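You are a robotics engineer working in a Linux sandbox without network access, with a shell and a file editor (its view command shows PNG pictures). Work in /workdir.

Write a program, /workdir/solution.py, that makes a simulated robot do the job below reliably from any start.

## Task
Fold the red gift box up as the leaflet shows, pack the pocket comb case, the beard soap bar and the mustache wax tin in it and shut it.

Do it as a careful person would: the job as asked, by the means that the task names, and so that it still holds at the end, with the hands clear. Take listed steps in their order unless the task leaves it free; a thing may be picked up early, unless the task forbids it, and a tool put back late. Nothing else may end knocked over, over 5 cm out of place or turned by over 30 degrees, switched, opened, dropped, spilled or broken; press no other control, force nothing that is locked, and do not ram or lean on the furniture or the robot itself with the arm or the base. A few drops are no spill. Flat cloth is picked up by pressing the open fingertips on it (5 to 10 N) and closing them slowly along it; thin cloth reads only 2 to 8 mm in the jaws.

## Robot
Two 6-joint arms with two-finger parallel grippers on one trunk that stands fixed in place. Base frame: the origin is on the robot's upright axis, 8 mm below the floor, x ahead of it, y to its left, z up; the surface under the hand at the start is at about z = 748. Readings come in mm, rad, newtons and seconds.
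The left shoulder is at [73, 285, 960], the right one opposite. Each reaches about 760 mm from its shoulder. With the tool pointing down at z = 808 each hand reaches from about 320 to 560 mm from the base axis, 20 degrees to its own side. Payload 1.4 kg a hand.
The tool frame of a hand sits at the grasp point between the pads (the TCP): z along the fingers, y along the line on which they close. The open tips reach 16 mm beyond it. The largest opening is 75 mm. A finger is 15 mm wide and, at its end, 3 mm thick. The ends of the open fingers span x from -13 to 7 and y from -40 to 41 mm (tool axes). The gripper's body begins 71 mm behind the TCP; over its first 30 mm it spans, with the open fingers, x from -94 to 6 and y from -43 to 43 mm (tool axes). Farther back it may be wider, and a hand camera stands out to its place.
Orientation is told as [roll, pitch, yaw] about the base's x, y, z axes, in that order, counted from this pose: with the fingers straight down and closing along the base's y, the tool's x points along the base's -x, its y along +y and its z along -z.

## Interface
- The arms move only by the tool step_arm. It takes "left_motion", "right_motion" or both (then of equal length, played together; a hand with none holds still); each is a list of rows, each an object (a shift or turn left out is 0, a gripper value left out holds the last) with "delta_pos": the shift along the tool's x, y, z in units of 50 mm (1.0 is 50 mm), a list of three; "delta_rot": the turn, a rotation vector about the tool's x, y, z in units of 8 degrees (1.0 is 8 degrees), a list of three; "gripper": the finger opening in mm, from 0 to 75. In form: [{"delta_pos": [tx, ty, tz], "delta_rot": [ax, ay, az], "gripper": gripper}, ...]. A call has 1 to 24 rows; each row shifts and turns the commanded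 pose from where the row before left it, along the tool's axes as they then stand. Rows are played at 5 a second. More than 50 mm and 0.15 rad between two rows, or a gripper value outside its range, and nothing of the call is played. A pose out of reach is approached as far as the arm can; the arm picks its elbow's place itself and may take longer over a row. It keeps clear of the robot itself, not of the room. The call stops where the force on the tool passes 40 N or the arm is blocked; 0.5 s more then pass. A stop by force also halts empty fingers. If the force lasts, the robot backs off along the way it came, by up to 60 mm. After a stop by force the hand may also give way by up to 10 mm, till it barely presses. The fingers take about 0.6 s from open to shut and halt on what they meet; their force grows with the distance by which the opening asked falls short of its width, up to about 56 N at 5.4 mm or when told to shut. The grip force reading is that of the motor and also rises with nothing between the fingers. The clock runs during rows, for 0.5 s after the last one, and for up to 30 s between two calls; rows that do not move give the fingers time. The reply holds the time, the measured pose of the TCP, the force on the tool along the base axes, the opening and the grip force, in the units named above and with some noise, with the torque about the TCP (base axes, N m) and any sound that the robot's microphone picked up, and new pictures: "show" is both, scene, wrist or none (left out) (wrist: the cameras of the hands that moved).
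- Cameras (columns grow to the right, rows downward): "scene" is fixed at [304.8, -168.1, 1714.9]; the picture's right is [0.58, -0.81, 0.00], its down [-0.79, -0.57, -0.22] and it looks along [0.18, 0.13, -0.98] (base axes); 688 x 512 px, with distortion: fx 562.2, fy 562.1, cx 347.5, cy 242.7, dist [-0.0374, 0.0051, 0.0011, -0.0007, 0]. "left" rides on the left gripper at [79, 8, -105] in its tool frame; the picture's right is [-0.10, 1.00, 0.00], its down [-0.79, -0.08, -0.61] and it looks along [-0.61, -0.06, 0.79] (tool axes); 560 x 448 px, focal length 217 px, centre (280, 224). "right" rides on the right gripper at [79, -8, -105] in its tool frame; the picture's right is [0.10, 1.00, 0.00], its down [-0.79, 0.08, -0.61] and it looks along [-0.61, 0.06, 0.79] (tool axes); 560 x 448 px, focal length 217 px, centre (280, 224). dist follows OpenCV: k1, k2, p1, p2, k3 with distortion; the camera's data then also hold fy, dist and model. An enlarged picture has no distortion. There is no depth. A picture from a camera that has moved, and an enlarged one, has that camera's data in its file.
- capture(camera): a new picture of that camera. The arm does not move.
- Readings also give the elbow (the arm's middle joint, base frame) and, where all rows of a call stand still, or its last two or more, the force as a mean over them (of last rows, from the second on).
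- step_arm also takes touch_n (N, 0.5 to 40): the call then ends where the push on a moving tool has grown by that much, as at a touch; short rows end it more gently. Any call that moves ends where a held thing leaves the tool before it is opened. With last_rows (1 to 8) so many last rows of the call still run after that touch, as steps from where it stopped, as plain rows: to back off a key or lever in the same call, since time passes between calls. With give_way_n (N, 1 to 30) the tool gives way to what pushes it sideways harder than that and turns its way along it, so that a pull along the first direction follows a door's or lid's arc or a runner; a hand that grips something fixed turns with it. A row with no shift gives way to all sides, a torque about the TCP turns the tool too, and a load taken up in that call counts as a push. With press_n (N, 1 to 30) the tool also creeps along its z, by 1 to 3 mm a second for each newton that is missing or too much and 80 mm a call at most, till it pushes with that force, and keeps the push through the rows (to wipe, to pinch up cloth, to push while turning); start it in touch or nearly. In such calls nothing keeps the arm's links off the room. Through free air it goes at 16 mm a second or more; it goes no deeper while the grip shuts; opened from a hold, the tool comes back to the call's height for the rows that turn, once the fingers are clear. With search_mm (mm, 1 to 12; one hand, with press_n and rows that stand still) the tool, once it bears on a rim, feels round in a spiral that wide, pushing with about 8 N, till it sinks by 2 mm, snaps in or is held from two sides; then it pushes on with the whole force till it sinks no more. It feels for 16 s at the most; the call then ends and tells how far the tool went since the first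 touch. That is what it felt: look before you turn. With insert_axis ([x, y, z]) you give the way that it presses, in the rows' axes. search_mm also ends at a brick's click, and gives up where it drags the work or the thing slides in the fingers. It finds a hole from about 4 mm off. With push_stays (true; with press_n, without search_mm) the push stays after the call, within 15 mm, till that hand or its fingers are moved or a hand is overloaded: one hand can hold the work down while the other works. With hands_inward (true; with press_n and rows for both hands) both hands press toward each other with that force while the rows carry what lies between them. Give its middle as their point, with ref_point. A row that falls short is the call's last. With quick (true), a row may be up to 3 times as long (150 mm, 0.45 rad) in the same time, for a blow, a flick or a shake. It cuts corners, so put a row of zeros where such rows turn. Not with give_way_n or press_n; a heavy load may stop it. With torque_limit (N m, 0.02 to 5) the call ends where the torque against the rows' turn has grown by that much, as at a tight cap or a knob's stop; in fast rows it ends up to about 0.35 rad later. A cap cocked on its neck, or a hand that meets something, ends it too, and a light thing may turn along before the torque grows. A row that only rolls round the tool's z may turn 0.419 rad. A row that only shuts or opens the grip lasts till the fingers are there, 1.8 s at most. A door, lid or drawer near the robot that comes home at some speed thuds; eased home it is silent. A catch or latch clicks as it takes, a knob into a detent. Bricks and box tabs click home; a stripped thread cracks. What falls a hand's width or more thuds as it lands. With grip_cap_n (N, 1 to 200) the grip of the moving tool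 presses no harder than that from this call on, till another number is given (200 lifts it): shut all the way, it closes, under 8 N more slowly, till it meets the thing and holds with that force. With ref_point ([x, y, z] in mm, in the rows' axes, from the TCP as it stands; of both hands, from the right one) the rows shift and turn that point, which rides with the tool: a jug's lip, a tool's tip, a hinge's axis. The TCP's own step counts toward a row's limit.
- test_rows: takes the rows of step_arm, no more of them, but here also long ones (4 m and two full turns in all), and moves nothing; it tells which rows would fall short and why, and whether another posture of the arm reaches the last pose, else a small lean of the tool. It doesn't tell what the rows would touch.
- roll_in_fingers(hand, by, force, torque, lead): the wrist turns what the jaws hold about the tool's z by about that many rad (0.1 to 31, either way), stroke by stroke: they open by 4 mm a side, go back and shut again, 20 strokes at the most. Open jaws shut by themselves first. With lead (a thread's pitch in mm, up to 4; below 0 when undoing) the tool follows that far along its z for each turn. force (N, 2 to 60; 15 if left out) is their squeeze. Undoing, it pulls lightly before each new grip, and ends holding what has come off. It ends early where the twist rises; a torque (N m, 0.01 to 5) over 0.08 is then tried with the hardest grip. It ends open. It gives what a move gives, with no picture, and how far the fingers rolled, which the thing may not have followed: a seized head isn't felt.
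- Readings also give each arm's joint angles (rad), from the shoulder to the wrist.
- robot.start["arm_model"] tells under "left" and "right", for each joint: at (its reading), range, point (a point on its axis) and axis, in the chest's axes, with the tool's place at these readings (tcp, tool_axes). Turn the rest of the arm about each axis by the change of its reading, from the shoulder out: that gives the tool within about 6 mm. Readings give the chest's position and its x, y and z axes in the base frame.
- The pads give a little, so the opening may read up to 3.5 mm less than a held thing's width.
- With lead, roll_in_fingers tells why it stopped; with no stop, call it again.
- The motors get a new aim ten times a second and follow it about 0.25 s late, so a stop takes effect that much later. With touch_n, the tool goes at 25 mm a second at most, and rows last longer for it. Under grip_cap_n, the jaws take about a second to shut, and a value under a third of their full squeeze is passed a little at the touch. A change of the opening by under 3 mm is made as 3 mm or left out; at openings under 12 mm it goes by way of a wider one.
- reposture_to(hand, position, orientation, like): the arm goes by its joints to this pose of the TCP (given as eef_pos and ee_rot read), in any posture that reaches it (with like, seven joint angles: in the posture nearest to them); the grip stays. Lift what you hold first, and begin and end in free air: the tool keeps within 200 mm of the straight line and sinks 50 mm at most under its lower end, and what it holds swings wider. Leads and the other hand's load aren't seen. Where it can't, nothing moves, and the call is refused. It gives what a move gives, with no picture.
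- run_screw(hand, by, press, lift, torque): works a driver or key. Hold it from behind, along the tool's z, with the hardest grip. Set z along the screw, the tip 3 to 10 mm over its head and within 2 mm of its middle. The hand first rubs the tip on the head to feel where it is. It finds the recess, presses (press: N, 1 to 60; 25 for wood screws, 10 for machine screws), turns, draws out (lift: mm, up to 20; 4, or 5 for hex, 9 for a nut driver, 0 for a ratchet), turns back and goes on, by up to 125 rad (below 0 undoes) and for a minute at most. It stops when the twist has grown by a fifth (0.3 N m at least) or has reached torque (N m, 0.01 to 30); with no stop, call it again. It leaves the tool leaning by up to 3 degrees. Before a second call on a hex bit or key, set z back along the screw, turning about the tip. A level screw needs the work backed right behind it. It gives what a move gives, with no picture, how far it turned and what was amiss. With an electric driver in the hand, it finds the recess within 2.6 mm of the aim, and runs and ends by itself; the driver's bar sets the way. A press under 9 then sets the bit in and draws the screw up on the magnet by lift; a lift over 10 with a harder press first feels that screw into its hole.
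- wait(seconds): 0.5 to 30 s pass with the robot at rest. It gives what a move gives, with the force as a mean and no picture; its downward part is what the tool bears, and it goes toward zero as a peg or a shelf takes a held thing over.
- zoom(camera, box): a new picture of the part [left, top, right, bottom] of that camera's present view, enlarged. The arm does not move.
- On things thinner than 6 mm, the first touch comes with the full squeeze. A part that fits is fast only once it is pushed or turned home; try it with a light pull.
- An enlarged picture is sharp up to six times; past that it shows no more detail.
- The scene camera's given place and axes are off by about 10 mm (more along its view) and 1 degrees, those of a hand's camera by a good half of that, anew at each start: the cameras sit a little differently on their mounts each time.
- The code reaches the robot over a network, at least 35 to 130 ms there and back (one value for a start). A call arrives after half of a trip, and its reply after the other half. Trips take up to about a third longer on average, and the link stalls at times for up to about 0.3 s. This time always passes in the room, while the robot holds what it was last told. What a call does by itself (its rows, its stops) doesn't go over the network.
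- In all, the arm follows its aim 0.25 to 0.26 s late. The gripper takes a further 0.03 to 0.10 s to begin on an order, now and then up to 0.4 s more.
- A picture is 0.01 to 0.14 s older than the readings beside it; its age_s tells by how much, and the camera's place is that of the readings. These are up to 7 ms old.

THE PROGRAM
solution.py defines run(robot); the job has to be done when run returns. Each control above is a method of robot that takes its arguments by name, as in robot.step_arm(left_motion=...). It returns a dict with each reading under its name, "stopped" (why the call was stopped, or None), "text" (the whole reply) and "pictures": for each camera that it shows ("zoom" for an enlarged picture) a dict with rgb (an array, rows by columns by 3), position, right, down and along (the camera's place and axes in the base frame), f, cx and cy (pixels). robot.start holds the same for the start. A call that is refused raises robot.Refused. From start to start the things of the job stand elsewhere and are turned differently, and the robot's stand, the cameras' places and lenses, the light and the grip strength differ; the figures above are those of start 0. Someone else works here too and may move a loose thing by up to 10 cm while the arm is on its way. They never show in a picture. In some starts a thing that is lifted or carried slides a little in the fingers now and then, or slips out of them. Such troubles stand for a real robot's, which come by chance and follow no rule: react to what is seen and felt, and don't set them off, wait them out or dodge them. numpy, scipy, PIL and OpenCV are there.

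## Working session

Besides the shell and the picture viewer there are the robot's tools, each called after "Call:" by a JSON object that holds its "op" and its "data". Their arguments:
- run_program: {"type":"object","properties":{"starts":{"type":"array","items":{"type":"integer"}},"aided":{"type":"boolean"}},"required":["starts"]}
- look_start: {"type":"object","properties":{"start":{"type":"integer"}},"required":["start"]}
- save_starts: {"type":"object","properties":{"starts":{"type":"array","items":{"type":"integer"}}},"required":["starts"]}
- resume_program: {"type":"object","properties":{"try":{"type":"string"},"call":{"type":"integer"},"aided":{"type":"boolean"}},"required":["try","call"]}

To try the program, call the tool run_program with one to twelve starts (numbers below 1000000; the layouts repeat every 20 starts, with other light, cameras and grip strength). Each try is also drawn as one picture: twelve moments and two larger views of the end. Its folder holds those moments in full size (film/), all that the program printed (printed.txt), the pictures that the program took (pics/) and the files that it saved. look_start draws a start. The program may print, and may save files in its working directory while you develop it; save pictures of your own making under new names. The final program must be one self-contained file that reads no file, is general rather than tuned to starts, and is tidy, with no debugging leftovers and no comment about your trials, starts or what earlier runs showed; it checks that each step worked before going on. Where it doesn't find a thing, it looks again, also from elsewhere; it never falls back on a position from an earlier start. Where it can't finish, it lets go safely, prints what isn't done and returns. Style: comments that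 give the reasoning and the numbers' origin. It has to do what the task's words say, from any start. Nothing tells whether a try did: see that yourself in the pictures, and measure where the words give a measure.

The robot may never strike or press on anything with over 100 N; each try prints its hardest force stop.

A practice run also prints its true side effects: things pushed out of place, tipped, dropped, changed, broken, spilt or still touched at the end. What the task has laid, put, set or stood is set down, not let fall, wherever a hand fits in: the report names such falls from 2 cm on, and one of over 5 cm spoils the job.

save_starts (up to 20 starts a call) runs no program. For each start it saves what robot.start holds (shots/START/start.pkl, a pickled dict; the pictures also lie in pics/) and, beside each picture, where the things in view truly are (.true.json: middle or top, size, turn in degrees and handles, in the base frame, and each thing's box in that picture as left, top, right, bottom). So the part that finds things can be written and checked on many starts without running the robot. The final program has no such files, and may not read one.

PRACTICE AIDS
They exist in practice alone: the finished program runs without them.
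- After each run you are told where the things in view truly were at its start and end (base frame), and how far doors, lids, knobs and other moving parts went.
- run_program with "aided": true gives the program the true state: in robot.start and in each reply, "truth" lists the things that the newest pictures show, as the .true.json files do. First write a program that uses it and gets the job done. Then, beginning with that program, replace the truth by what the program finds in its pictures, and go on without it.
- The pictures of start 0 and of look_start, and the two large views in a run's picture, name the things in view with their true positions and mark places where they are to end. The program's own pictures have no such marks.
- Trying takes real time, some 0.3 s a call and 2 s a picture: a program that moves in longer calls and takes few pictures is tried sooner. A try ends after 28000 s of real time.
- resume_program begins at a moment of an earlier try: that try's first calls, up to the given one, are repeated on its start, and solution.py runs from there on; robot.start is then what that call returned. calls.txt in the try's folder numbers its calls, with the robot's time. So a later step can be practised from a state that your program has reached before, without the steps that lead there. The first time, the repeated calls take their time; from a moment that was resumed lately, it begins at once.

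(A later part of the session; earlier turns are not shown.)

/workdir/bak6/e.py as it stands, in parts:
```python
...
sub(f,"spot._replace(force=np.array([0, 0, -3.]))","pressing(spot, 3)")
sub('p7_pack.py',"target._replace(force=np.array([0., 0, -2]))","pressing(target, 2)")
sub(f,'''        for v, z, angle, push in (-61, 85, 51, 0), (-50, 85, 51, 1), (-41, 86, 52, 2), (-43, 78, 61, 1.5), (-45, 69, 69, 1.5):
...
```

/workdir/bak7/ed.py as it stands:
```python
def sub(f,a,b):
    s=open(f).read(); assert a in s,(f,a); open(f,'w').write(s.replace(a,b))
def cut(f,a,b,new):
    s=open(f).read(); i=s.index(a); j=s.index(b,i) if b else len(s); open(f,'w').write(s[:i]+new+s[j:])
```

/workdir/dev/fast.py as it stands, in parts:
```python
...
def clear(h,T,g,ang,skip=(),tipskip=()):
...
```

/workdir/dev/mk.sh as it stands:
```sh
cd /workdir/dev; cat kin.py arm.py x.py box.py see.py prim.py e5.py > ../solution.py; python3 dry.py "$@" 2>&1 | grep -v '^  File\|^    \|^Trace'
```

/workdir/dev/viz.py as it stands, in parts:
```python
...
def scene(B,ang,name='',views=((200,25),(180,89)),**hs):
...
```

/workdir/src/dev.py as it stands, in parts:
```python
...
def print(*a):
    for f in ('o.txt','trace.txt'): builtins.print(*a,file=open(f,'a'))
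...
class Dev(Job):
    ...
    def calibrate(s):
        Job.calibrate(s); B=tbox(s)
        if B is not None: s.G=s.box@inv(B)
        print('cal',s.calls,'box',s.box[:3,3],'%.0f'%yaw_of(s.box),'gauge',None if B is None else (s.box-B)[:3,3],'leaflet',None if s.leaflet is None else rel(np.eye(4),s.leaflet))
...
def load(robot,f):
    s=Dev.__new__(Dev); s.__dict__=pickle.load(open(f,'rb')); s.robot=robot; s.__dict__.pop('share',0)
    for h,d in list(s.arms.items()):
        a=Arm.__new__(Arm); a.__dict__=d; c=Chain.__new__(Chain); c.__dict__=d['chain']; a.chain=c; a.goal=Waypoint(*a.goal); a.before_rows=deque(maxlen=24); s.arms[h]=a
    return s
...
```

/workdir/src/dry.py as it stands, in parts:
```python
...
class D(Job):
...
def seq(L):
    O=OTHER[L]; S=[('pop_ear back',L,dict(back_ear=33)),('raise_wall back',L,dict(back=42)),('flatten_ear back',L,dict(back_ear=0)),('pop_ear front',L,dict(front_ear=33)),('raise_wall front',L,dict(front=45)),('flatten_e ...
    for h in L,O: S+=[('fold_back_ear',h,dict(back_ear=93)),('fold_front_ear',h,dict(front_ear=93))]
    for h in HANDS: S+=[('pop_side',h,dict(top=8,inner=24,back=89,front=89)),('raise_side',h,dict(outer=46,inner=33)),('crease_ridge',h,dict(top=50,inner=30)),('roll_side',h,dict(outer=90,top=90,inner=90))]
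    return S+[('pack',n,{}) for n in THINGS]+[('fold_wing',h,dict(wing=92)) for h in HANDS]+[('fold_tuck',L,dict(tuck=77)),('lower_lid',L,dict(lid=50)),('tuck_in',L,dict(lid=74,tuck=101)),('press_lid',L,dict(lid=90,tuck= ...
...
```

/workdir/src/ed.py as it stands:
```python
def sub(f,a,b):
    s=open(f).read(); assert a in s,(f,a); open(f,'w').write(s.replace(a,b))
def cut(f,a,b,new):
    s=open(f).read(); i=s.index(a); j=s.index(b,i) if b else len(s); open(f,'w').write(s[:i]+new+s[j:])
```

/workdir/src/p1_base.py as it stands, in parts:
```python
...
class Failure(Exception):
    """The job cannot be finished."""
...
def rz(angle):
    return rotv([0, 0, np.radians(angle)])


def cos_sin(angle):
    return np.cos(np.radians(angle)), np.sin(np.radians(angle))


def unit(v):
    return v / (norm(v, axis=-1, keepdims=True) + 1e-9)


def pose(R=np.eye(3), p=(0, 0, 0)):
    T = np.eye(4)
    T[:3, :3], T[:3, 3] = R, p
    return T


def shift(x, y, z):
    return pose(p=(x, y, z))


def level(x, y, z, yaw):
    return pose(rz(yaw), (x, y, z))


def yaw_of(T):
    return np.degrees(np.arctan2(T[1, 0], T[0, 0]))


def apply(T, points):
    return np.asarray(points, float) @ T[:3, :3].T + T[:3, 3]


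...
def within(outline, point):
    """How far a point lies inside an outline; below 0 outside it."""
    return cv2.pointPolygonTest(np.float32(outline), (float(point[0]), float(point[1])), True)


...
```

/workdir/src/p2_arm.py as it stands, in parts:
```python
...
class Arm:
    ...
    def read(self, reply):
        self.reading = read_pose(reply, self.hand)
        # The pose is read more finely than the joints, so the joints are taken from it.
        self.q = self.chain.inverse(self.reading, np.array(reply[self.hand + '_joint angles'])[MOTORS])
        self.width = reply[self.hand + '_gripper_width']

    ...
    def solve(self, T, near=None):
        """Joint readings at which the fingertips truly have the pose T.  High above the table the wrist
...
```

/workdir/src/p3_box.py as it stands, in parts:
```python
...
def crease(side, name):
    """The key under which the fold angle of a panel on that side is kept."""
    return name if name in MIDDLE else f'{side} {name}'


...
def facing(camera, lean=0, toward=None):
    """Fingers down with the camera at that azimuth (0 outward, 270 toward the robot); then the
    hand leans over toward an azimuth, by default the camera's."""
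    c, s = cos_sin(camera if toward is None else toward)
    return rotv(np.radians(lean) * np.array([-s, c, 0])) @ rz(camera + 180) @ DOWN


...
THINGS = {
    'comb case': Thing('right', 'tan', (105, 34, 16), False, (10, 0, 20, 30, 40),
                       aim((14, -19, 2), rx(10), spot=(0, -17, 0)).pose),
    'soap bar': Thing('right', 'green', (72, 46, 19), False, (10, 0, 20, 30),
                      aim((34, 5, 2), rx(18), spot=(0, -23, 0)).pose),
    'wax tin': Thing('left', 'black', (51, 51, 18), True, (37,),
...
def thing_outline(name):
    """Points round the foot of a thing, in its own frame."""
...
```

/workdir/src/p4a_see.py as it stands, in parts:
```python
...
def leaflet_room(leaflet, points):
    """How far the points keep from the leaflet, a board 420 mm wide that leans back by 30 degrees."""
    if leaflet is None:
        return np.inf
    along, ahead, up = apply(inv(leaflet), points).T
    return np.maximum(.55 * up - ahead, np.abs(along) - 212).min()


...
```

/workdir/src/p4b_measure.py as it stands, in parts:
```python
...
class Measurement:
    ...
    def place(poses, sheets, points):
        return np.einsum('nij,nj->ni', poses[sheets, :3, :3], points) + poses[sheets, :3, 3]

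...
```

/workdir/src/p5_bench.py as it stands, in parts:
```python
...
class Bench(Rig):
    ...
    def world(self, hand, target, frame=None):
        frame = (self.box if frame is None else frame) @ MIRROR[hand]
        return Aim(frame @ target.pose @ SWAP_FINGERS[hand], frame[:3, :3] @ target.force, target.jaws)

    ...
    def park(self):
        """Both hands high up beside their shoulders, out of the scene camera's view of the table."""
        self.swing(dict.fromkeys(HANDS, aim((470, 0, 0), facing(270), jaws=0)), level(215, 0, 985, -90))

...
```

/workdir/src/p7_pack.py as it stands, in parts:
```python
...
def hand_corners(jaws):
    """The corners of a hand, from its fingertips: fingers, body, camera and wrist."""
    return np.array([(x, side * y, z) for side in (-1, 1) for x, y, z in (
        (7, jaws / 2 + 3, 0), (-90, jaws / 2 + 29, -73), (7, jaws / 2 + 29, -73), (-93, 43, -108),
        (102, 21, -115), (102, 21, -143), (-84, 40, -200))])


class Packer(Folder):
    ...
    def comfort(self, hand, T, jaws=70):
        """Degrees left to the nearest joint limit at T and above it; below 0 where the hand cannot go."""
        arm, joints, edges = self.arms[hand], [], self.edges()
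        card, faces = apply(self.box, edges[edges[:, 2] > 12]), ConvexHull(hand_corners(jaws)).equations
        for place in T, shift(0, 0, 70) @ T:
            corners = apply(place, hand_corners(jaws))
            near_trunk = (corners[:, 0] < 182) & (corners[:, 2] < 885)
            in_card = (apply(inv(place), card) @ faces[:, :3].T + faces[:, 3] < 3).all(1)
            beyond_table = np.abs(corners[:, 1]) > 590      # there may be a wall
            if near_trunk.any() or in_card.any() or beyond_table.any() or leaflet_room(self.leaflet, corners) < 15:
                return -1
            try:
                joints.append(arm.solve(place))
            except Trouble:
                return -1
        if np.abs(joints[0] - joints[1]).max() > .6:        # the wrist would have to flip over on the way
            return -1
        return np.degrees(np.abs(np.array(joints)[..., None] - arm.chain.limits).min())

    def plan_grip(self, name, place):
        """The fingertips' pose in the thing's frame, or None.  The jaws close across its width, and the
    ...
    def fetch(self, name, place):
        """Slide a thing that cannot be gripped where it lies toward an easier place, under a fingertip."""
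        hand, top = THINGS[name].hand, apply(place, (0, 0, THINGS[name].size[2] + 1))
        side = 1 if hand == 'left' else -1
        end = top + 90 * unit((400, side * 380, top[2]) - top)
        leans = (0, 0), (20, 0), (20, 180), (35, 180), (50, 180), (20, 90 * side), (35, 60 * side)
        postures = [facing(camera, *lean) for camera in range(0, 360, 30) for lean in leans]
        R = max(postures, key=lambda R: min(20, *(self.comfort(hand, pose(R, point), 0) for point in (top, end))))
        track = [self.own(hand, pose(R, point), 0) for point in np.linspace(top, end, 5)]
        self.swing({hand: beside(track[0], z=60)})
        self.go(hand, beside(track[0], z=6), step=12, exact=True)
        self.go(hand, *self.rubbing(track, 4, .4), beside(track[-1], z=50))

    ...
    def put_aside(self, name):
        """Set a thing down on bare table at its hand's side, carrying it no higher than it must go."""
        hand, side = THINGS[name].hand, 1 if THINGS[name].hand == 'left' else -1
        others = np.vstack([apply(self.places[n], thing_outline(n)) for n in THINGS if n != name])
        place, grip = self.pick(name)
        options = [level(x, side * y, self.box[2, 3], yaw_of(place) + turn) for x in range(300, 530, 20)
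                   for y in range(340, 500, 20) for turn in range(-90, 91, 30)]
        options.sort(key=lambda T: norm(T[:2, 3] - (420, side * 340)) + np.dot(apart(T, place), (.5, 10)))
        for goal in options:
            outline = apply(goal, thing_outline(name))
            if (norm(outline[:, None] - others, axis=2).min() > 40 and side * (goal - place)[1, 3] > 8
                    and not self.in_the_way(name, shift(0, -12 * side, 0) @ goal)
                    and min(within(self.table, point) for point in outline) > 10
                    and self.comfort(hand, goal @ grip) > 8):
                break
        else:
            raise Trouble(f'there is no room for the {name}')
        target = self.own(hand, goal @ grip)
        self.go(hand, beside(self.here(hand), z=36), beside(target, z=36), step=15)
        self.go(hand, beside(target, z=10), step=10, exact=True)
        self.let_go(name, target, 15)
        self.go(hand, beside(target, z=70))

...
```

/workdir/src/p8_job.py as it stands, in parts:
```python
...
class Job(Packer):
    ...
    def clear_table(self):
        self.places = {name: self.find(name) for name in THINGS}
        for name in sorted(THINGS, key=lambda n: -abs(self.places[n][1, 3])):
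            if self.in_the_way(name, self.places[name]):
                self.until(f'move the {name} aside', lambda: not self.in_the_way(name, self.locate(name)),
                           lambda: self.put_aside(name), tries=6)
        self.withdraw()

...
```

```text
truly, at the end (base frame, mm): red gift box middle [391.0, 8.0, 737.0], turned -89.0 degrees; pocket comb case middle [369.0, -3.0, 746.0], turned -87.0 degrees; red gift box inside top [395.0, 8.0, 738.0], turned -89.0 degrees; mustache wax tin middle [410.0, 50.0, 747.0], turned -21.0 degrees; red gift box left wall top middle [390.0, 94.0, 795.0], turned to 96.1 degrees (shut 90.0, open 0.0); red gift box left front ear middle [359.0, 94.0, 765.0], turned to 89.5 degrees (shut 90.0, open 0.0); red gift box right wall top middle [392.0, -78.0, 795.0], turned to 95.6 degrees (shut 90.0, open 0.0); red gift box left outer wall middle [390.0, 96.0, 766.0], turned to 89.6 degrees (shut 90.0, open 0.0); red gift box left lid wing middle [390.0, 87.0, 772.0], turned to 91.6 degrees (shut 90.0, open 0.0); red gift box left inner wall middle [390.0, 92.0, 766.0], turned to 83.9 degrees (shut 90.0, open 0.0); red gift box right outer wall middle [392.0, -81.0, 766.0], turned to 89.6 degrees (shut 90.0, open 0.0); red gift box right lid wing middle [391.0, -71.0, 771.0], turned to 92.3 degrees (shut 90.0, open 0.0); red gift box left back ear middle [421.0, 94.0, 764.0], turned to 89.5 degrees (shut 90.0, open 0.0); red gift box right back ear middle [423.0, -78.0, 764.0], turned to 89.5 degrees (shut 90.0, open 0.0); red gift box lid middle [391.0, 8.0, 793.0], turned to 91.0 degrees (shut 90.0, open 0.0); red gift box front wall middle [335.0, 7.0, 766.0], turned to 89.3 degrees (shut 90.0, open 0.0)
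truly, parts that move: red gift box left wall top turns from 90 (shut) to 0 (open) degrees: 0 at the start, -0.1 to 102.6 on the way, 96.1 at the end; red gift box left inner wall turns from 90 (shut) to 0 (open) degrees: 0 at the start, 0 to 106.8 on the way, 83.9 at the end; red gift box left outer wall turns from 90 (shut) to 0 (open) degrees: -0 at the start, -0.3 to 90.5 on the way, 89.6 at the end; red gift box left front ear turns from 90 (shut) to 0 (open) degrees: -0 at the start, -35.7 to 155.3 on the way, 89.5 at the end; red gift box left back ear turns from 90 (shut) to 0 (open) degrees: 0 at the start, -30.4 to 157.6 on the way, 89.5 at the end; red gift box front wall turns from 90 (shut) to 0 (open) degrees: 0 at the start, 0 to 154.4 on the way, 89.3 at the end; red gift box right outer wall turns from 90 (shut) to 0 (open) degrees: -0 at the start, -0.1 to 90.6 on the way, 89.6 at the end; red gift box right wall top turns from 90 (shut) to 0 (open) degrees: 0 at the start, -0.3 to 103.6 on the way, 95.6 at the end
move the soap bar aside: there is no room for the soap bar
move the soap bar aside: there is no room for the soap bar
move the soap bar aside: there is no room for the soap bar
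move the soap bar aside: there is no room for the soap bar
move the soap bar aside: there is no room for the soap bar
The box is folded, packed and shut.

start 215: the program ran to its end; ended at 1981 s after 1199 calls; force stops 0; side effects: none; picture: runs/159_start215/film.png
truly, at the start (base frame, mm): red gift box middle [421.0, 48.0, 734.0], turned 8.0 degrees; pocket comb case middle [533.0, -148.0, 741.0], turned 154.0 degrees; red gift box inside top [420.0, 52.0, 735.0], turned 8.0 degrees; beard soap bar middle [408.0, -253.0, 742.0], turned -169.0 degrees; mustache wax tin middle [220.0, 203.0, 742.0], turned 91.0 degrees; red gift box left lid wing middle [296.0, 203.0, 734.0], turned to 0.0 degrees (shut 90.0, open 0.0); red gift box lid middle [397.0, 215.0, 734.0], turned to -0.0 degrees (shut 90.0, open 0.0); red gift box back wall middle [409.0, 132.0, 734.0], turned to -0.0 degrees (shut 90.0, open 0.0); red gift box left back ear middle [300.0, 115.0, 734.0], turned to 0.0 degrees (shut 90.0, open 0.0); red gift box tuck flap middle [386.0, 295.0, 734.0], turned to -0.0 degrees (shut 90.0, open 0.0); red gift box right lid wing middle [498.0, 231.0, 734.0], turned to 0.0 degrees (shut 90.0, open 0.0); red gift box left outer wall middle [304.0, 32.0, 734.0], turned to -0.0 degrees (shut 90.0, open 0.0); red gift box right back ear middle [519.0, 146.0, 734.0], turned to 0.0 degrees (shut 90.0, open 0.0); red gift box left wall top middle [273.0, 27.0, 734.0], turned to 0.0 degrees (shut 90.0, open 0.0); red gift box left front ear middle [323.0, -50.0, 734.0], turned to -0.0 degrees (shut 90.0, open 0.0); red gift box left inner wall middle [243.0, 23.0, 734.0], turned to 0.0 degrees (shut 90.0, open 0.0)
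truly, at the end (base frame, mm): red gift box middle [395.0, 4.0, 734.0], turned -91.0 degrees; pocket comb case middle [374.0, -6.0, 743.0], turned -87.0 degrees; red gift box inside top [399.0, 4.0, 735.0], turned -91.0 degrees; red gift box left wall top middle [396.0, 90.0, 792.0], turned to 96.0 degrees (shut 90.0, open 0.0); red gift box right wall top middle [395.0, -82.0, 792.0], turned to 95.6 degrees (shut 90.0, open 0.0); red gift box right front ear middle [363.0, -82.0, 762.0], turned to 89.5 degrees (shut 90.0, open 0.0); red gift box left outer wall middle [396.0, 92.0, 763.0], turned to 89.6 degrees (shut 90.0, open 0.0); red gift box right outer wall middle [394.0, -85.0, 763.0], turned to 89.6 degrees (shut 90.0, open 0.0); red gift box left inner wall middle [396.0, 88.0, 763.0], turned to 83.8 degrees (shut 90.0, open 0.0); red gift box left lid wing middle [396.0, 83.0, 768.0], turned to 93.1 degrees (shut 90.0, open 0.0); red gift box right lid wing middle [394.0, -76.0, 768.0], turned to 90.4 degrees (shut 90.0, open 0.0); red gift box right inner wall middle [395.0, -80.0, 763.0], turned to 84.2 degrees (shut 90.0, open 0.0); red gift box right back ear middle [425.0, -83.0, 761.0], turned to 89.5 degrees (shut 90.0, open 0.0); red gift box left back ear middle [427.0, 89.0, 761.0], turned to 90.0 degrees (shut 90.0, open 0.0); red gift box lid middle [396.0, 4.0, 790.0], turned to 91.1 degrees (shut 90.0, open 0.0); red gift box front wall middle [339.0, 4.0, 763.0], turned to 89.3 degrees (shut 90.0, open 0.0)
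truly, parts that move: red gift box left lid wing turns from 90 (shut) to 0 (open) degrees: 0 at the start, -0.2 to 157.2 on the way, 93.1 at the end; red gift box lid turns from 90 (shut) to 0 (open) degrees: -0 at the start, -3.6 to 91.1 on the way, 91.1 at the end; red gift box back wall turns from 90 (shut) to 0 (open) degrees: -0 at the start, -0 to 153.3 on the way, 91.1 at the end; red gift box left back ear turns from 90 (shut) to 0 (open) degrees: 0 at the start, -30.1 to 162.5 on the way, 90 at the end; red gift box tuck flap turns from 90 (shut) to 0 (open) degrees: -0 at the start, -1.2 to 131.2 on the way, 88.5 at the end; red gift box right lid wing turns from 90 (shut) to 0 (open) degrees: 0 at the start, 0 to 153 on the way, 90.4 at the end; red gift box left outer wall turns from 90 (shut) to 0 (open) degrees: -0 at the start, -0.2 to 90.6 on the way, 89.6 at the end; red gift box right back ear turns from 90 (shut) to 0 (open) degrees: 0 at the start, -32.6 to 158.9 on the way, 89.5 at the end
move the wax tin aside: the wax tin had to be drawn within reach
The box is folded, packed and shut.
```

```bash
cd /workdir/src; ls ../shots | sort -n | tr '\n' ' '; echo; cat mc.py; grep -n "def find_table" -A24 p4*.py; grep -n "def scout" -A12 p5_bench.py; grep -n "def leaflet_room" -A12 p4*.py
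```

```text
0 1 2 3 4 5 6 7 8 9 10 11 12 13 14 15 16 17 18 19 20 21 22 23 24 25 26 27 28 29 30 31 32 33 34 35 36 37 38 39 40 41 42 43 44 45 46 47 48 49 50 51 52 53 54 55 56 57 58 59 
# Monte Carlo over calibration errors: which poses become unreachable, or lose their orientation
import sys,os; sys.path.insert(0,'/workdir/dev'); import viz,glob,numpy as np,traceback,collections
exec(''.join(open(f).read() for f in sorted(glob.glob('/workdir/src/p[0-9]*.py'))))
src=open('dry.py').read(); exec(src[src.index('def seq'):src.index('def one')])
class R: start=viz.ST
class D(Job):
    def play(s,paths,**o):
        for h,p in paths.items():
            a=s.arms[h]
            if p: a.goal=p[-1]; a.q=a.goal.q; a.width=a.goal.jaws if not s.grab else s.grab
    def settle(s,h): pass
    def wait(s,t): pass
    def hand_view(s,*a): return s
    def scouts(s,h):
        s.park()
        for o in (350,0,350),(400, 0, 270), (280, 0, 350), (300, 120, 290), (130, 0, 270): s.scout(h,*o)
def fit_thing(s,n,p): s.grab=THINGS[n].size[1]; return p
LOG={}
def solve(self,T,near=None):
    near = self.chain.home * [1, 1, 1, 1, 1, 0] if near is None else near
    limits = self.chain.limits + self.offsets[:, None] + [.03, -.03]
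    tool = inv(self.base) @ T @ inv(TIP); q = self.chain.inverse(tool, near + self.offsets, limits); d,a=apart(self.chain.forward(q),tool)
    if d>1.5 or a>.04:
        f=sys._getframe(1); w=[]
        while f.f_code.co_name!='one': w.append('%s:%d'%(f.f_code.co_name,f.f_lineno-f.f_code.co_firstlineno)); f=f.f_back
        if any('comfort' in x for x in w): raise Trouble('x')
        k='>'.join(x for x in w[::-1][:3] if x[:3] not in('go:','lin','swi','arc'))+' j%d'%(np.abs(q[:,None]-limits).min(1).argmin()+1); LOG[k]=np.maximum(LOG.get(k,0),(d,np.degrees(a)))
    return q - self.offsets - self.flex(q - self.offsets)
Arm.solve=solve
def one(seed):
    g=np.random.default_rng(seed); s=D(R); LOG.clear(); s.folding=True; z=g.uniform(729,752)
    for a in s.arms.values(): a.offsets=np.radians(g.normal(size=6)*[.7,.4,.3,2.2,1.3,2.6]*1.3); a.base=shift(*g.normal(size=3)*[9,2,2])
    for n,h,d in [('scouts',h,{}) for h in HANDS]+seq('right'):
        x={'pop_ear back':325,'raise_wall back':325,'flatten_ear back':325}.get(n,403 if n.endswith(' front') else 385 if n[:5]=='stand' or n.endswith('_ear') else 391)
        s.box=level(x+g.uniform(-12,12),g.uniform(-12,12),z,-90+g.uniform(-4,4)); s.grab=0
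        s.places={n:level(g.uniform(300,520),g.uniform(330,450)*(-1 if THINGS[n].hand=='right' else 1),z,g.uniform(0,180)) for n in THINGS}
        s.swing(dict.fromkeys(HANDS,s.LOOKOUT),level(385,0,z,-90))
        try: getattr(s,n.split()[0])(h,*n.split()[1:]); s.withdraw()
        except Trouble as t: LOG[n+' '+str(t)]=np.zeros(2); s.way_out={}
        s.folds.update({crease(h,k):v for k,v in d.items()})
    return dict(LOG)
if __name__=='__main__':
    import multiprocessing as mp
    N=int(sys.argv[1]); A=collections.defaultdict(list)
    with mp.Pool(2) as p:
        for L in p.map(one,range(N)):
            for k,v in L.items(): A[k].append(v)
    for k,v in sorted(A.items()): v=np.array(v); print(k,'n',len(v),'fail',((v[:,0]>1.5)|(v[:,1]>5.7)).sum(),np.round(v.max(0),1))
p4a_see.py:234:def find_table(views, blank):
p4a_see.py-235-    """The outline of as much of the table top as the views show.  The blank may hang over its edge."""
p4a_see.py-236-    xs, ys, cells = np.arange(100, 700, 5.), np.arange(-620, 620, 5.), []
p4a_see.py-237-    for view in views:
p4a_see.py-238-        plan = view.plan(xs, ys, blank[2, 3])
p4a_see.py-239-        ratio = plan / white_of(plan)
p4a_see.py-240-        table = np.uint8((ratio.min(2) > .72) & (ratio.max(2) < 1.15 * ratio.min(2)))
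p4a_see.py-241-        table = cv2.morphologyEx(table, cv2.MORPH_OPEN, np.ones((5, 5)))
p4a_see.py-242-        cells += [patch for patch in cv2.findContours(table, cv2.RETR_EXTERNAL, cv2.CHAIN_APPROX_SIMPLE)[0]
p4a_see.py-243-                  if cv2.contourArea(patch) > 1500]
p4a_see.py-244-    if not cells:
p4a_see.py-245-        raise Failure('the table cannot be made out')
p4a_see.py-246-    return (xs[0], ys[0]) + 5 * cv2.convexHull(np.vstack(cells))[:, 0]
p4a_see.py-247-
p4a_see.py-248-
118:    def scout(self, hand, aside, ahead, camera):
119-        """All that a hand camera sees from high above the table, with the camera at that azimuth."""
120-        self.swing({hand: aim((aside, ahead, 245), facing(camera), jaws=75)}, level(290, 0, self.box[2, 3], -90))
121-        return self.hand_view(hand, self.box[:3, 3], np.inf)
122-
123-    @staticmethod
124-    def window(picture, T, point, radius):
125-        size = np.array(picture['rgb'].shape[1::-1])
126-        x, y, z = apply(inv(T), point)
127-        z = max(z, 1)
128-        half = size * min(.5, picture['f'] * radius / z / size[1])
129-        centre = np.clip(picture['f'] * np.array([x, y]) / z + (picture['cx'], picture['cy']), half, size - half)
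130-        return [int(n) for n in (*(centre - half), *(centre + half))]
p4a_see.py:226:def leaflet_room(leaflet, points):
p4a_see.py-227-    """How far the points keep from the leaflet, a board 420 mm wide that leans back by 30 degrees."""
p4a_see.py-228-    if leaflet is None:
p4a_see.py-229-        return np.inf
p4a_see.py-230-    along, ahead, up = apply(inv(leaflet), points).T
p4a_see.py-231-    return np.maximum(.55 * up - ahead, np.abs(along) - 212).min()
p4a_see.py-232-
p4a_see.py-233-
p4a_see.py-234-def find_table(views, blank):
p4a_see.py-235-    """The outline of as much of the table top as the views show.  The blank may hang over its edge."""
p4a_see.py-236-    xs, ys, cells = np.arange(100, 700, 5.), np.arange(-620, 620, 5.), []
p4a_see.py-237-    for view in views:
p4a_see.py-238-        plan = view.plan(xs, ys, blank[2, 3])
```

View /workdir/runs/159_start198/film.png

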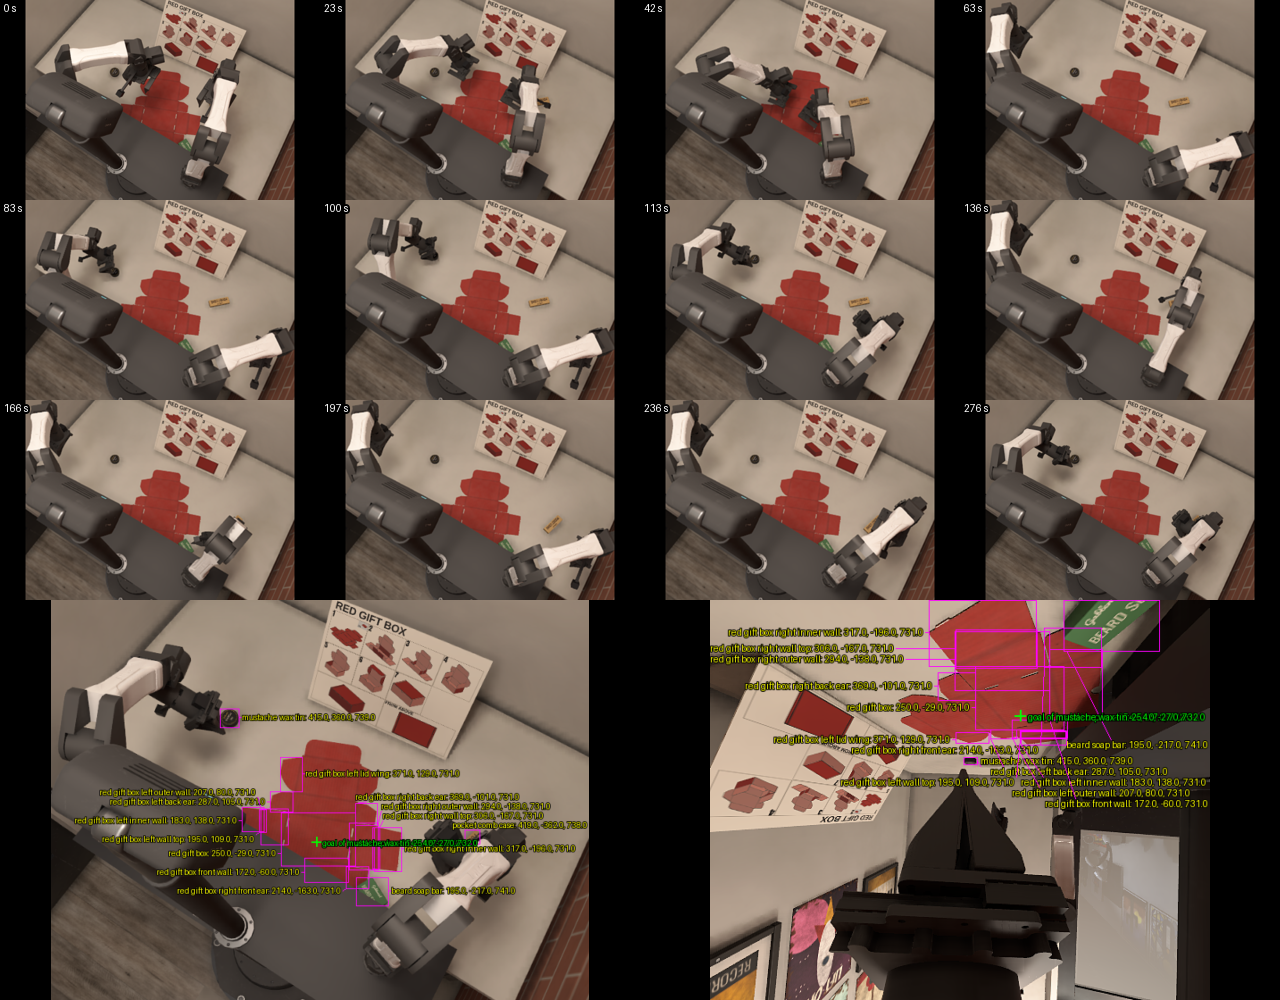

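```bash
cd /workdir/src; cat > t3.py <<'E'
import sys; A=sys.argv[1:]; sys.argv=sys.argv[:1]
exec(open('dry.py').read().split("if __name__")[0])
s=D(R); s.box=level(330,0,731,-90); side=-1; hand='right'
def best(p):
    top=np.array([*p,752.]); end = top + 90 * unit((400, side * 380, top[2]) - top)
    o=[]
    for leans in ([(0, 0), (20, 0), (20, 180), (35, 180), (50, 180), (20, 90 * side), (35, 60 * side)],[(35,0),(50,0),(20,45*side),(35,30*side),(50,30*side),(35,-30*side),(50,60*side)]):
        o.append(max((min(20,*(s.comfort(hand,pose(facing(c,*l),q),0) for q in (top,end))),c,l) for c in range(0,360,30) for l in leans))
    return '%d,%d: %.0f | %.0f %s %s'%(*p,o[0][0],*o[1])
import multiprocessing as mp
with mp.Pool(2) as p: r=p.map(best,[(x,y) for x in (180,195,215) for y in (-60,-140,-217,-290,-380,-480)])
print(*r,sep='\n')
E
time python3 t3.py; python3 - <<'E'
import json,glob,numpy as np
P={}
for f in glob.glob('/workdir/shots/*/pics/*scene.true.json'):
    T=json.load(open(f)); T=T if isinstance(T,list) else T.get('things',T)
    for t in T:
        if t['name'] in('pocket comb case','beard soap bar','mustache wax tin','red gift box'): P.setdefault(t['name'],[]).append(t['centre'][:2])
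for k,v in P.items(): v=np.array(v); print(k,len(v),v.min(0),v.max(0),np.sort(v[:,0])[:5])
E
```

```text
180,-60: -1 | -1 330 (50, 0)
180,-140: -1 | -1 330 (50, 0)
180,-217: -1 | -1 330 (50, 0)
180,-290: -1 | -1 330 (50, 0)
180,-380: -1 | -1 330 (50, 0)
180,-480: -1 | -1 330 (50, 0)
195,-60: 20 | 20 270 (50, -60)
195,-140: 20 | 20 270 (35, -30)
195,-217: 20 | 20 270 (20, -45)
195,-290: 20 | 20 270 (20, -45)
195,-380: 20 | 20 150 (20, -45)
195,-480: 20 | 20 240 (35, 30)
215,-60: 20 | 20 300 (35, -30)
215,-140: 20 | 20 270 (35, -30)
215,-217: 20 | 20 270 (20, -45)
215,-290: 20 | 20 150 (20, -45)
215,-380: 20 | 20 150 (20, -45)
215,-480: 20 | 20 240 (35, 30)
red gift box 60 [ 250. -161.] [467.  72.] [250. 290. 290. 290. 292.]
pocket comb case 60 [ 261. -470.] [ 626. -148.] [261. 261. 261. 342. 342.]
beard soap bar 60 [ 195. -482.] [ 529. -167.] [195. 234. 234. 234. 263.]
mustache wax tin 60 [220. 156.] [573. 377.] [220. 220. 220. 248. 248.]
real	0m6.707s
user	0m11.894s
sys	0m0.211s
```

```bash
cd /workdir/src; cat > t4.py <<'E'
# offline: clear_table and the later picks, on saved calibrations, with shifted frames and shoved things
import sys,json,pickle,collections; A=sys.argv[1:]; sys.argv=sys.argv[:1]
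exec(open('dry.py').read().split("if __name__")[0])
FULL={'comb case':'pocket comb case','soap bar':'beard soap bar','wax tin':'mustache wax tin'}
F={}
for f in sorted(glob.glob('/workdir/runs/1[1-9]?_*/calibrate.pkl')): F[int(f.split('start')[1].split('/')[0])]=f
class E(D):
    def play(s,paths,**o):
        for h,p in paths.items():
            a=s.arms[h]
            if p: a.goal=p[-1]; a.q=a.goal.q; a.width=a.goal.jaws if not s.grab else s.grab
    def find(s,n): return s.true[n]
    def inspect(s,e): pass
    def let_go(s,n,t,sp): s.true[n]=s.world(THINGS[n].hand,t).pose@inv(s.g); s.carrying=None
    def pick(s,n): p,s.g=D.pick(s,n); return p,s.g
    def rubbing(s,track,*a):
        n=s.cur; h=THINGS[n].hand; W=[s.world(h,t).pose for t in track]
        if min(s.comfort(h,W[0],0),s.comfort(h,W[-1],0))<0: raise Failure('nofetch %s %s'%(n,np.int32(W[0][:2,3])))
        s.true[n]=shift(*(W[-1]-W[0])[:3,3])@s.true[n]; return track
    def fetch(s,n,p): s.cur=n; D.fetch(s,n,p)
OUT=[]
def print(*a): OUT.append(' '.join(map(str,a)))
def one(k,seed):
    g=np.random.default_rng(seed*1000+k); s=E(R); d=pickle.load(open(F[k],'rb')); s.grab=0; OUT.clear()
    if d.get('table') is None or np.ndim(d['table'])!=2: return k,'skip'
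    S=shift(*g.normal(size=2)*(7,4),0); s.box=S@d['box']; s.table=np.int32(d['table']+S[:2,3]); s.leaflet=None if d['leaflet'] is None else S@d['leaflet']
    for h,a in s.arms.items(): a.offsets=np.radians(g.normal(size=6)*[.7,.4,.3,2.2,1.3,2.6])
    T={t['name']:t for t in (lambda T:T if isinstance(T,list) else T['things'])(json.load(open(glob.glob(f'/workdir/shots/{k%20}/pics/*scene.true.json')[0])))}
    L=lambda t:level(*t['centre'][:2],0,t['yaw'])
    s.true={n:s.box@inv(L(T['red gift box']))@L(T[FULL[n]]) for n in THINGS}
    def shove():
        n=list(THINGS)[g.integers(3)]
        for _ in range(30):
            P=shift(*np.array(cos_sin(g.uniform(0,360)))*g.uniform(40,100),0)@s.true[n]@pose(rz(g.uniform(-30,30))); o=apply(P,thing_outline(n))
            if min(within(s.table,p) for p in o)>5 and leaflet_room(s.leaflet,o)>10 and all(norm(o[:,None]-apply(s.true[m],thing_outline(m)),axis=2).min()>20 for m in THINGS if m!=n): s.true[n]=P; return
    if seed%3==1: shove()
    try:
        s.clear_table()
        if seed%3==2: shove()
        s.folding=True; s.box=level(391,0,s.box[2,3],-90)
        for nn,h,dd in seq('right')[:20]: s.folds.update({crease(h,c):x for c,x in dd.items()})
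        for n in THINGS:
            for i in range(4):
                if s.plan_grip(n,s.true[n]) is not None: break
                s.park(); s.fetch(n,s.true[n])
            else: raise Failure('nogrip %s %s %.0f'%(n,np.int32(s.true[n][:2,3]),yaw_of(s.true[n])))
    except (Trouble,Failure) as e: return k,'%d %s | %s'%(seed%3,e,OUT[-1:])+str({n[:4]:np.int32(p[:2,3]).tolist() for n,p in s.true.items()})
    return k,'ok'
if __name__=='__main__':
    import multiprocessing as mp,builtins
    ks=eval(A[1]) if A[1:] else list(F)
    with mp.Pool(2) as p: r=p.starmap(one,[(k,i) for k in ks for i in range(int(A[0]))],1)
    builtins.print(len(F),collections.Counter(v if v in('ok','skip') else 'bad' for k,v in r))
    for k,v in r:
        if v not in('ok','skip'): builtins.print(k,v[:230])
E
time timeout 560 python3 t4.py 3
```

```text
43 Counter({'ok': 127, 'bad': 2})
31 1 could not move the soap bar aside | ['move the soap bar aside: there is no room for the soap bar']{'comb': [419, -439], 'soap': [309, -309], 'wax ': [387, 189]}
100 2 could not move the comb case aside | ['move the comb case aside: the right hand cannot reach [ 620. -277.  790.]']{'comb': [632, -268], 'soap': [356, -384], 'wax ': [575, 158]}
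real	0m38.726s
user	1m14.042s
sys	0m0.388s
```

```bash
cd /workdir/src; time timeout 570 python3 t4.py 30 | cut -c1-200 | head -40
```

```text
43 Counter({'ok': 1279, 'bad': 11})
20 0 could not move the comb case aside | ['move the comb case aside: the right hand cannot reach [ 580. -318.  783.]']{'comb': [637, -273], 'soap': [360, -386], 'wax ': [584, 154]}
31 1 could not move the soap bar aside | ['move the soap bar aside: there is no room for the soap bar']{'comb': [419, -439], 'soap': [309, -309], 'wax ': [387, 189]}
51 1 could not move the soap bar aside | ['move the soap bar aside: there is no room for the soap bar']{'comb': [440, -440], 'soap': [300, -243], 'wax ': [379, 185]}
48 2 the right hand cannot reach [ 260. -563.  814.] | []{'comb': [482, -425], 'soap': [259, -563], 'wax ': [420, 360]}
55 1 could not move the wax tin aside | ['move the wax tin aside: the left hand cannot reach [185. 242. 826.]']{'comb': [524, -138], 'soap': [420, -360], 'wax ': [184, 241]}
100 2 could not move the comb case aside | ['move the comb case aside: the right hand cannot reach [ 620. -277.  790.]']{'comb': [632, -268], 'soap': [356, -384], 'wax ': [575, 158]}
100 0 could not move the comb case aside | ['move the comb case aside: the right hand cannot reach [ 623. -275.  790.]']{'comb': [634, -266], 'soap': [358, -381], 'wax ': [577, 161]}
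100 0 could not move the comb case aside | ['move the comb case aside: the right hand cannot reach [ 626. -261.  790.]']{'comb': [637, -252], 'soap': [361, -367], 'wax ': [581, 175]}
100 0 could not move the comb case aside | ['move the comb case aside: the right hand cannot reach [ 623. -274.  790.]']{'comb': [634, -265], 'soap': [358, -381], 'wax ': [577, 161]}
100 2 could not move the comb case aside | ['move the comb case aside: the right hand cannot reach [ 621. -277.  790.]']{'comb': [633, -268], 'soap': [357, -384], 'wax ': [576, 158]}
108 2 the right hand cannot reach [ 289. -551.  826.] | []{'comb': [474, -424], 'soap': [288, -550], 'wax ': [420, 360]}
real	6m3.421s
user	11m52.883s
sys	0m1.353s
```

```bash
cd /workdir/src; python3 - <<'E'
from ed import *
f='p7_pack.py'
cut(f,'''        for place in T, shift(0, 0, 70) @ T:''','''        if np.abs(joints[0] - joints[1])''','''        for place in T, shift(0, 0, 70) @ T:
            corners = apply(place, hand_corners(jaws))
            x, y, z = corners[hand_corners(jaws)[:, 2] < 0].T       # all but the fingertips
            near_trunk, too_low = (x < 182) & (z < 885), z < T[2, 3] + 5
            in_card = (apply(inv(place), card) @ faces[:, :3].T + faces[:, 3] < 3).all(1)
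            beyond_table = np.abs(y) > 590      # there may be a wall
            if (near_trunk | too_low | beyond_table).any() or in_card.any() or leaflet_room(self.leaflet, corners) < 15:
                return -1
            try:
                joints.append(arm.solve(place))
                arm.solve(shift(15, 0, 0) @ place, joints[-1])      # a stretched arm could not turn the hand
            except Trouble:
                return -1
''')
sub(f,'''        leans = (0, 0), (20, 0), (20, 180), (35, 180), (50, 180), (20, 90 * side), (35, 60 * side)
        postures = [facing(camera, *lean) for camera in range(0, 360, 30) for lean in leans]
''','''        leans = [(0, 0)] + [(lean, toward) for lean in (20, 35, 50) for toward in range(0, 360, 45)]
        postures = [facing(camera, *lean) for lean in leans for camera in range(0, 360, 30)]
''')
sub(f,'''for x in range(300, 530, 20)
                   for y in range(340, 500, 20) for''','''for x in range(260, 570, 20)
                   for y in range(340, 530, 20) for''')
sub(f,'''            if (norm(outline[:, None] - others, axis=2).min() > 40 and side * (goal - place)[1, 3] > 8
''','''            if (norm(outline[:, None] - others, axis=2).min() > 40
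                    and side * goal[1, 3] > min(side * place[1, 3] + 8, 390)
''')
E
time timeout 570 python3 t4.py 30 | cut -c1-200 | head -40
```

```text
real	9m30.013s
user	0m0.926s
sys	0m0.110s
```

```bash
cd /workdir/src; ls; cat mk.sh; awk 'length>120 {print FILENAME": "FNR}' p*.py; diff p7_pack.py ../bak8/p7_pack.py; wc -l p*.py ../solution.py; cmp ../solution.py ../bak8/solution_159.py && echo same
```

```text
dev.py
dry.py
e.py
e2.py
e3.py
ed.py
env.py
ev.py
lf.py
lf2.py
lv.py
mc.py
mg.py
mk.sh
p1_base.py
p2_arm.py
p3_box.py
p4a_see.py
p4b_measure.py
p4c_things.py
p5_bench.py
p6_fold.py
p7_pack.py
p8_job.py
pics.py
res.sh
sim.py
st.py
t.py
t2.py
t3.py
t4.py
th.py
tk.sh
tm.py
tt.py
x.py
x100.py
xp.py
xr.py
# sh mk.sh [python lines appended]  -> dev build;  FINAL=1 sh mk.sh -> final build
cd /workdir/src; cat p[0-9]*.py > ../solution.py
[ -n "$FINAL" ] || { cat dev.py >> ../solution.py; echo "$*" >> ../solution.py; }
python3 -m py_compile ../solution.py
pics.py: 8
72,73c72
<             x, y, z = corners[hand_corners(jaws)[:, 2] < 0].T       # all but the fingertips
<             near_trunk, too_low = (x < 182) & (z < 885), z < T[2, 3] + 5
---
>             near_trunk = (corners[:, 0] < 182) & (corners[:, 2] < 885)
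75,76c74,75
<             beyond_table = np.abs(y) > 590      # there may be a wall
<             if (near_trunk | too_low | beyond_table).any() or in_card.any() or leaflet_room(self.leaflet, corners) < 15:
---
>             beyond_table = np.abs(corners[:, 1]) > 590      # there may be a wall
>             if near_trunk.any() or in_card.any() or beyond_table.any() or leaflet_room(self.leaflet, corners) < 15:
80d78
<                 arm.solve(shift(15, 0, 0) @ place, joints[-1])      # a stretched arm could not turn the hand
166,167c164,165
<         leans = [(0, 0)] + [(lean, toward) for lean in (20, 35, 50) for toward in range(0, 360, 45)]
<         postures = [facing(camera, *lean) for lean in leans for camera in range(0, 360, 30)]
---
>         leans = (0, 0), (20, 0), (20, 180), (35, 180), (50, 180), (20, 90 * side), (35, 60 * side)
>         postures = [facing(camera, *lean) for camera in range(0, 360, 30) for lean in leans]
186,187c184,185
<         options = [level(x, side * y, self.box[2, 3], yaw_of(place) + turn) for x in range(260, 570, 20)
<                    for y in range(340, 530, 20) for turn in range(-90, 91, 30)]
---
>         options = [level(x, side * y, self.box[2, 3], yaw_of(place) + turn) for x in range(300, 530, 20)
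>                    for y in range(340, 500, 20) for turn in range(-90, 91, 30)]
191,192c189
<             if (norm(outline[:, None] - others, axis=2).min() > 40
<                     and side * goal[1, 3] > min(side * place[1, 3] + 8, 390)
---
>             if (norm(outline[:, None] - others, axis=2).min() > 40 and side * (goal - place)[1, 3] > 8
   125 p1_base.py
   265 p2_arm.py
   154 p3_box.py
   248 p4a_see.py
   168 p4b_measure.py
    81 p4c_things.py
   218 p5_bench.py
   462 p6_fold.py
   258 p7_pack.py
   216 p8_job.py
    10 pics.py
  2192 ../solution.py
  4397 total
same
```

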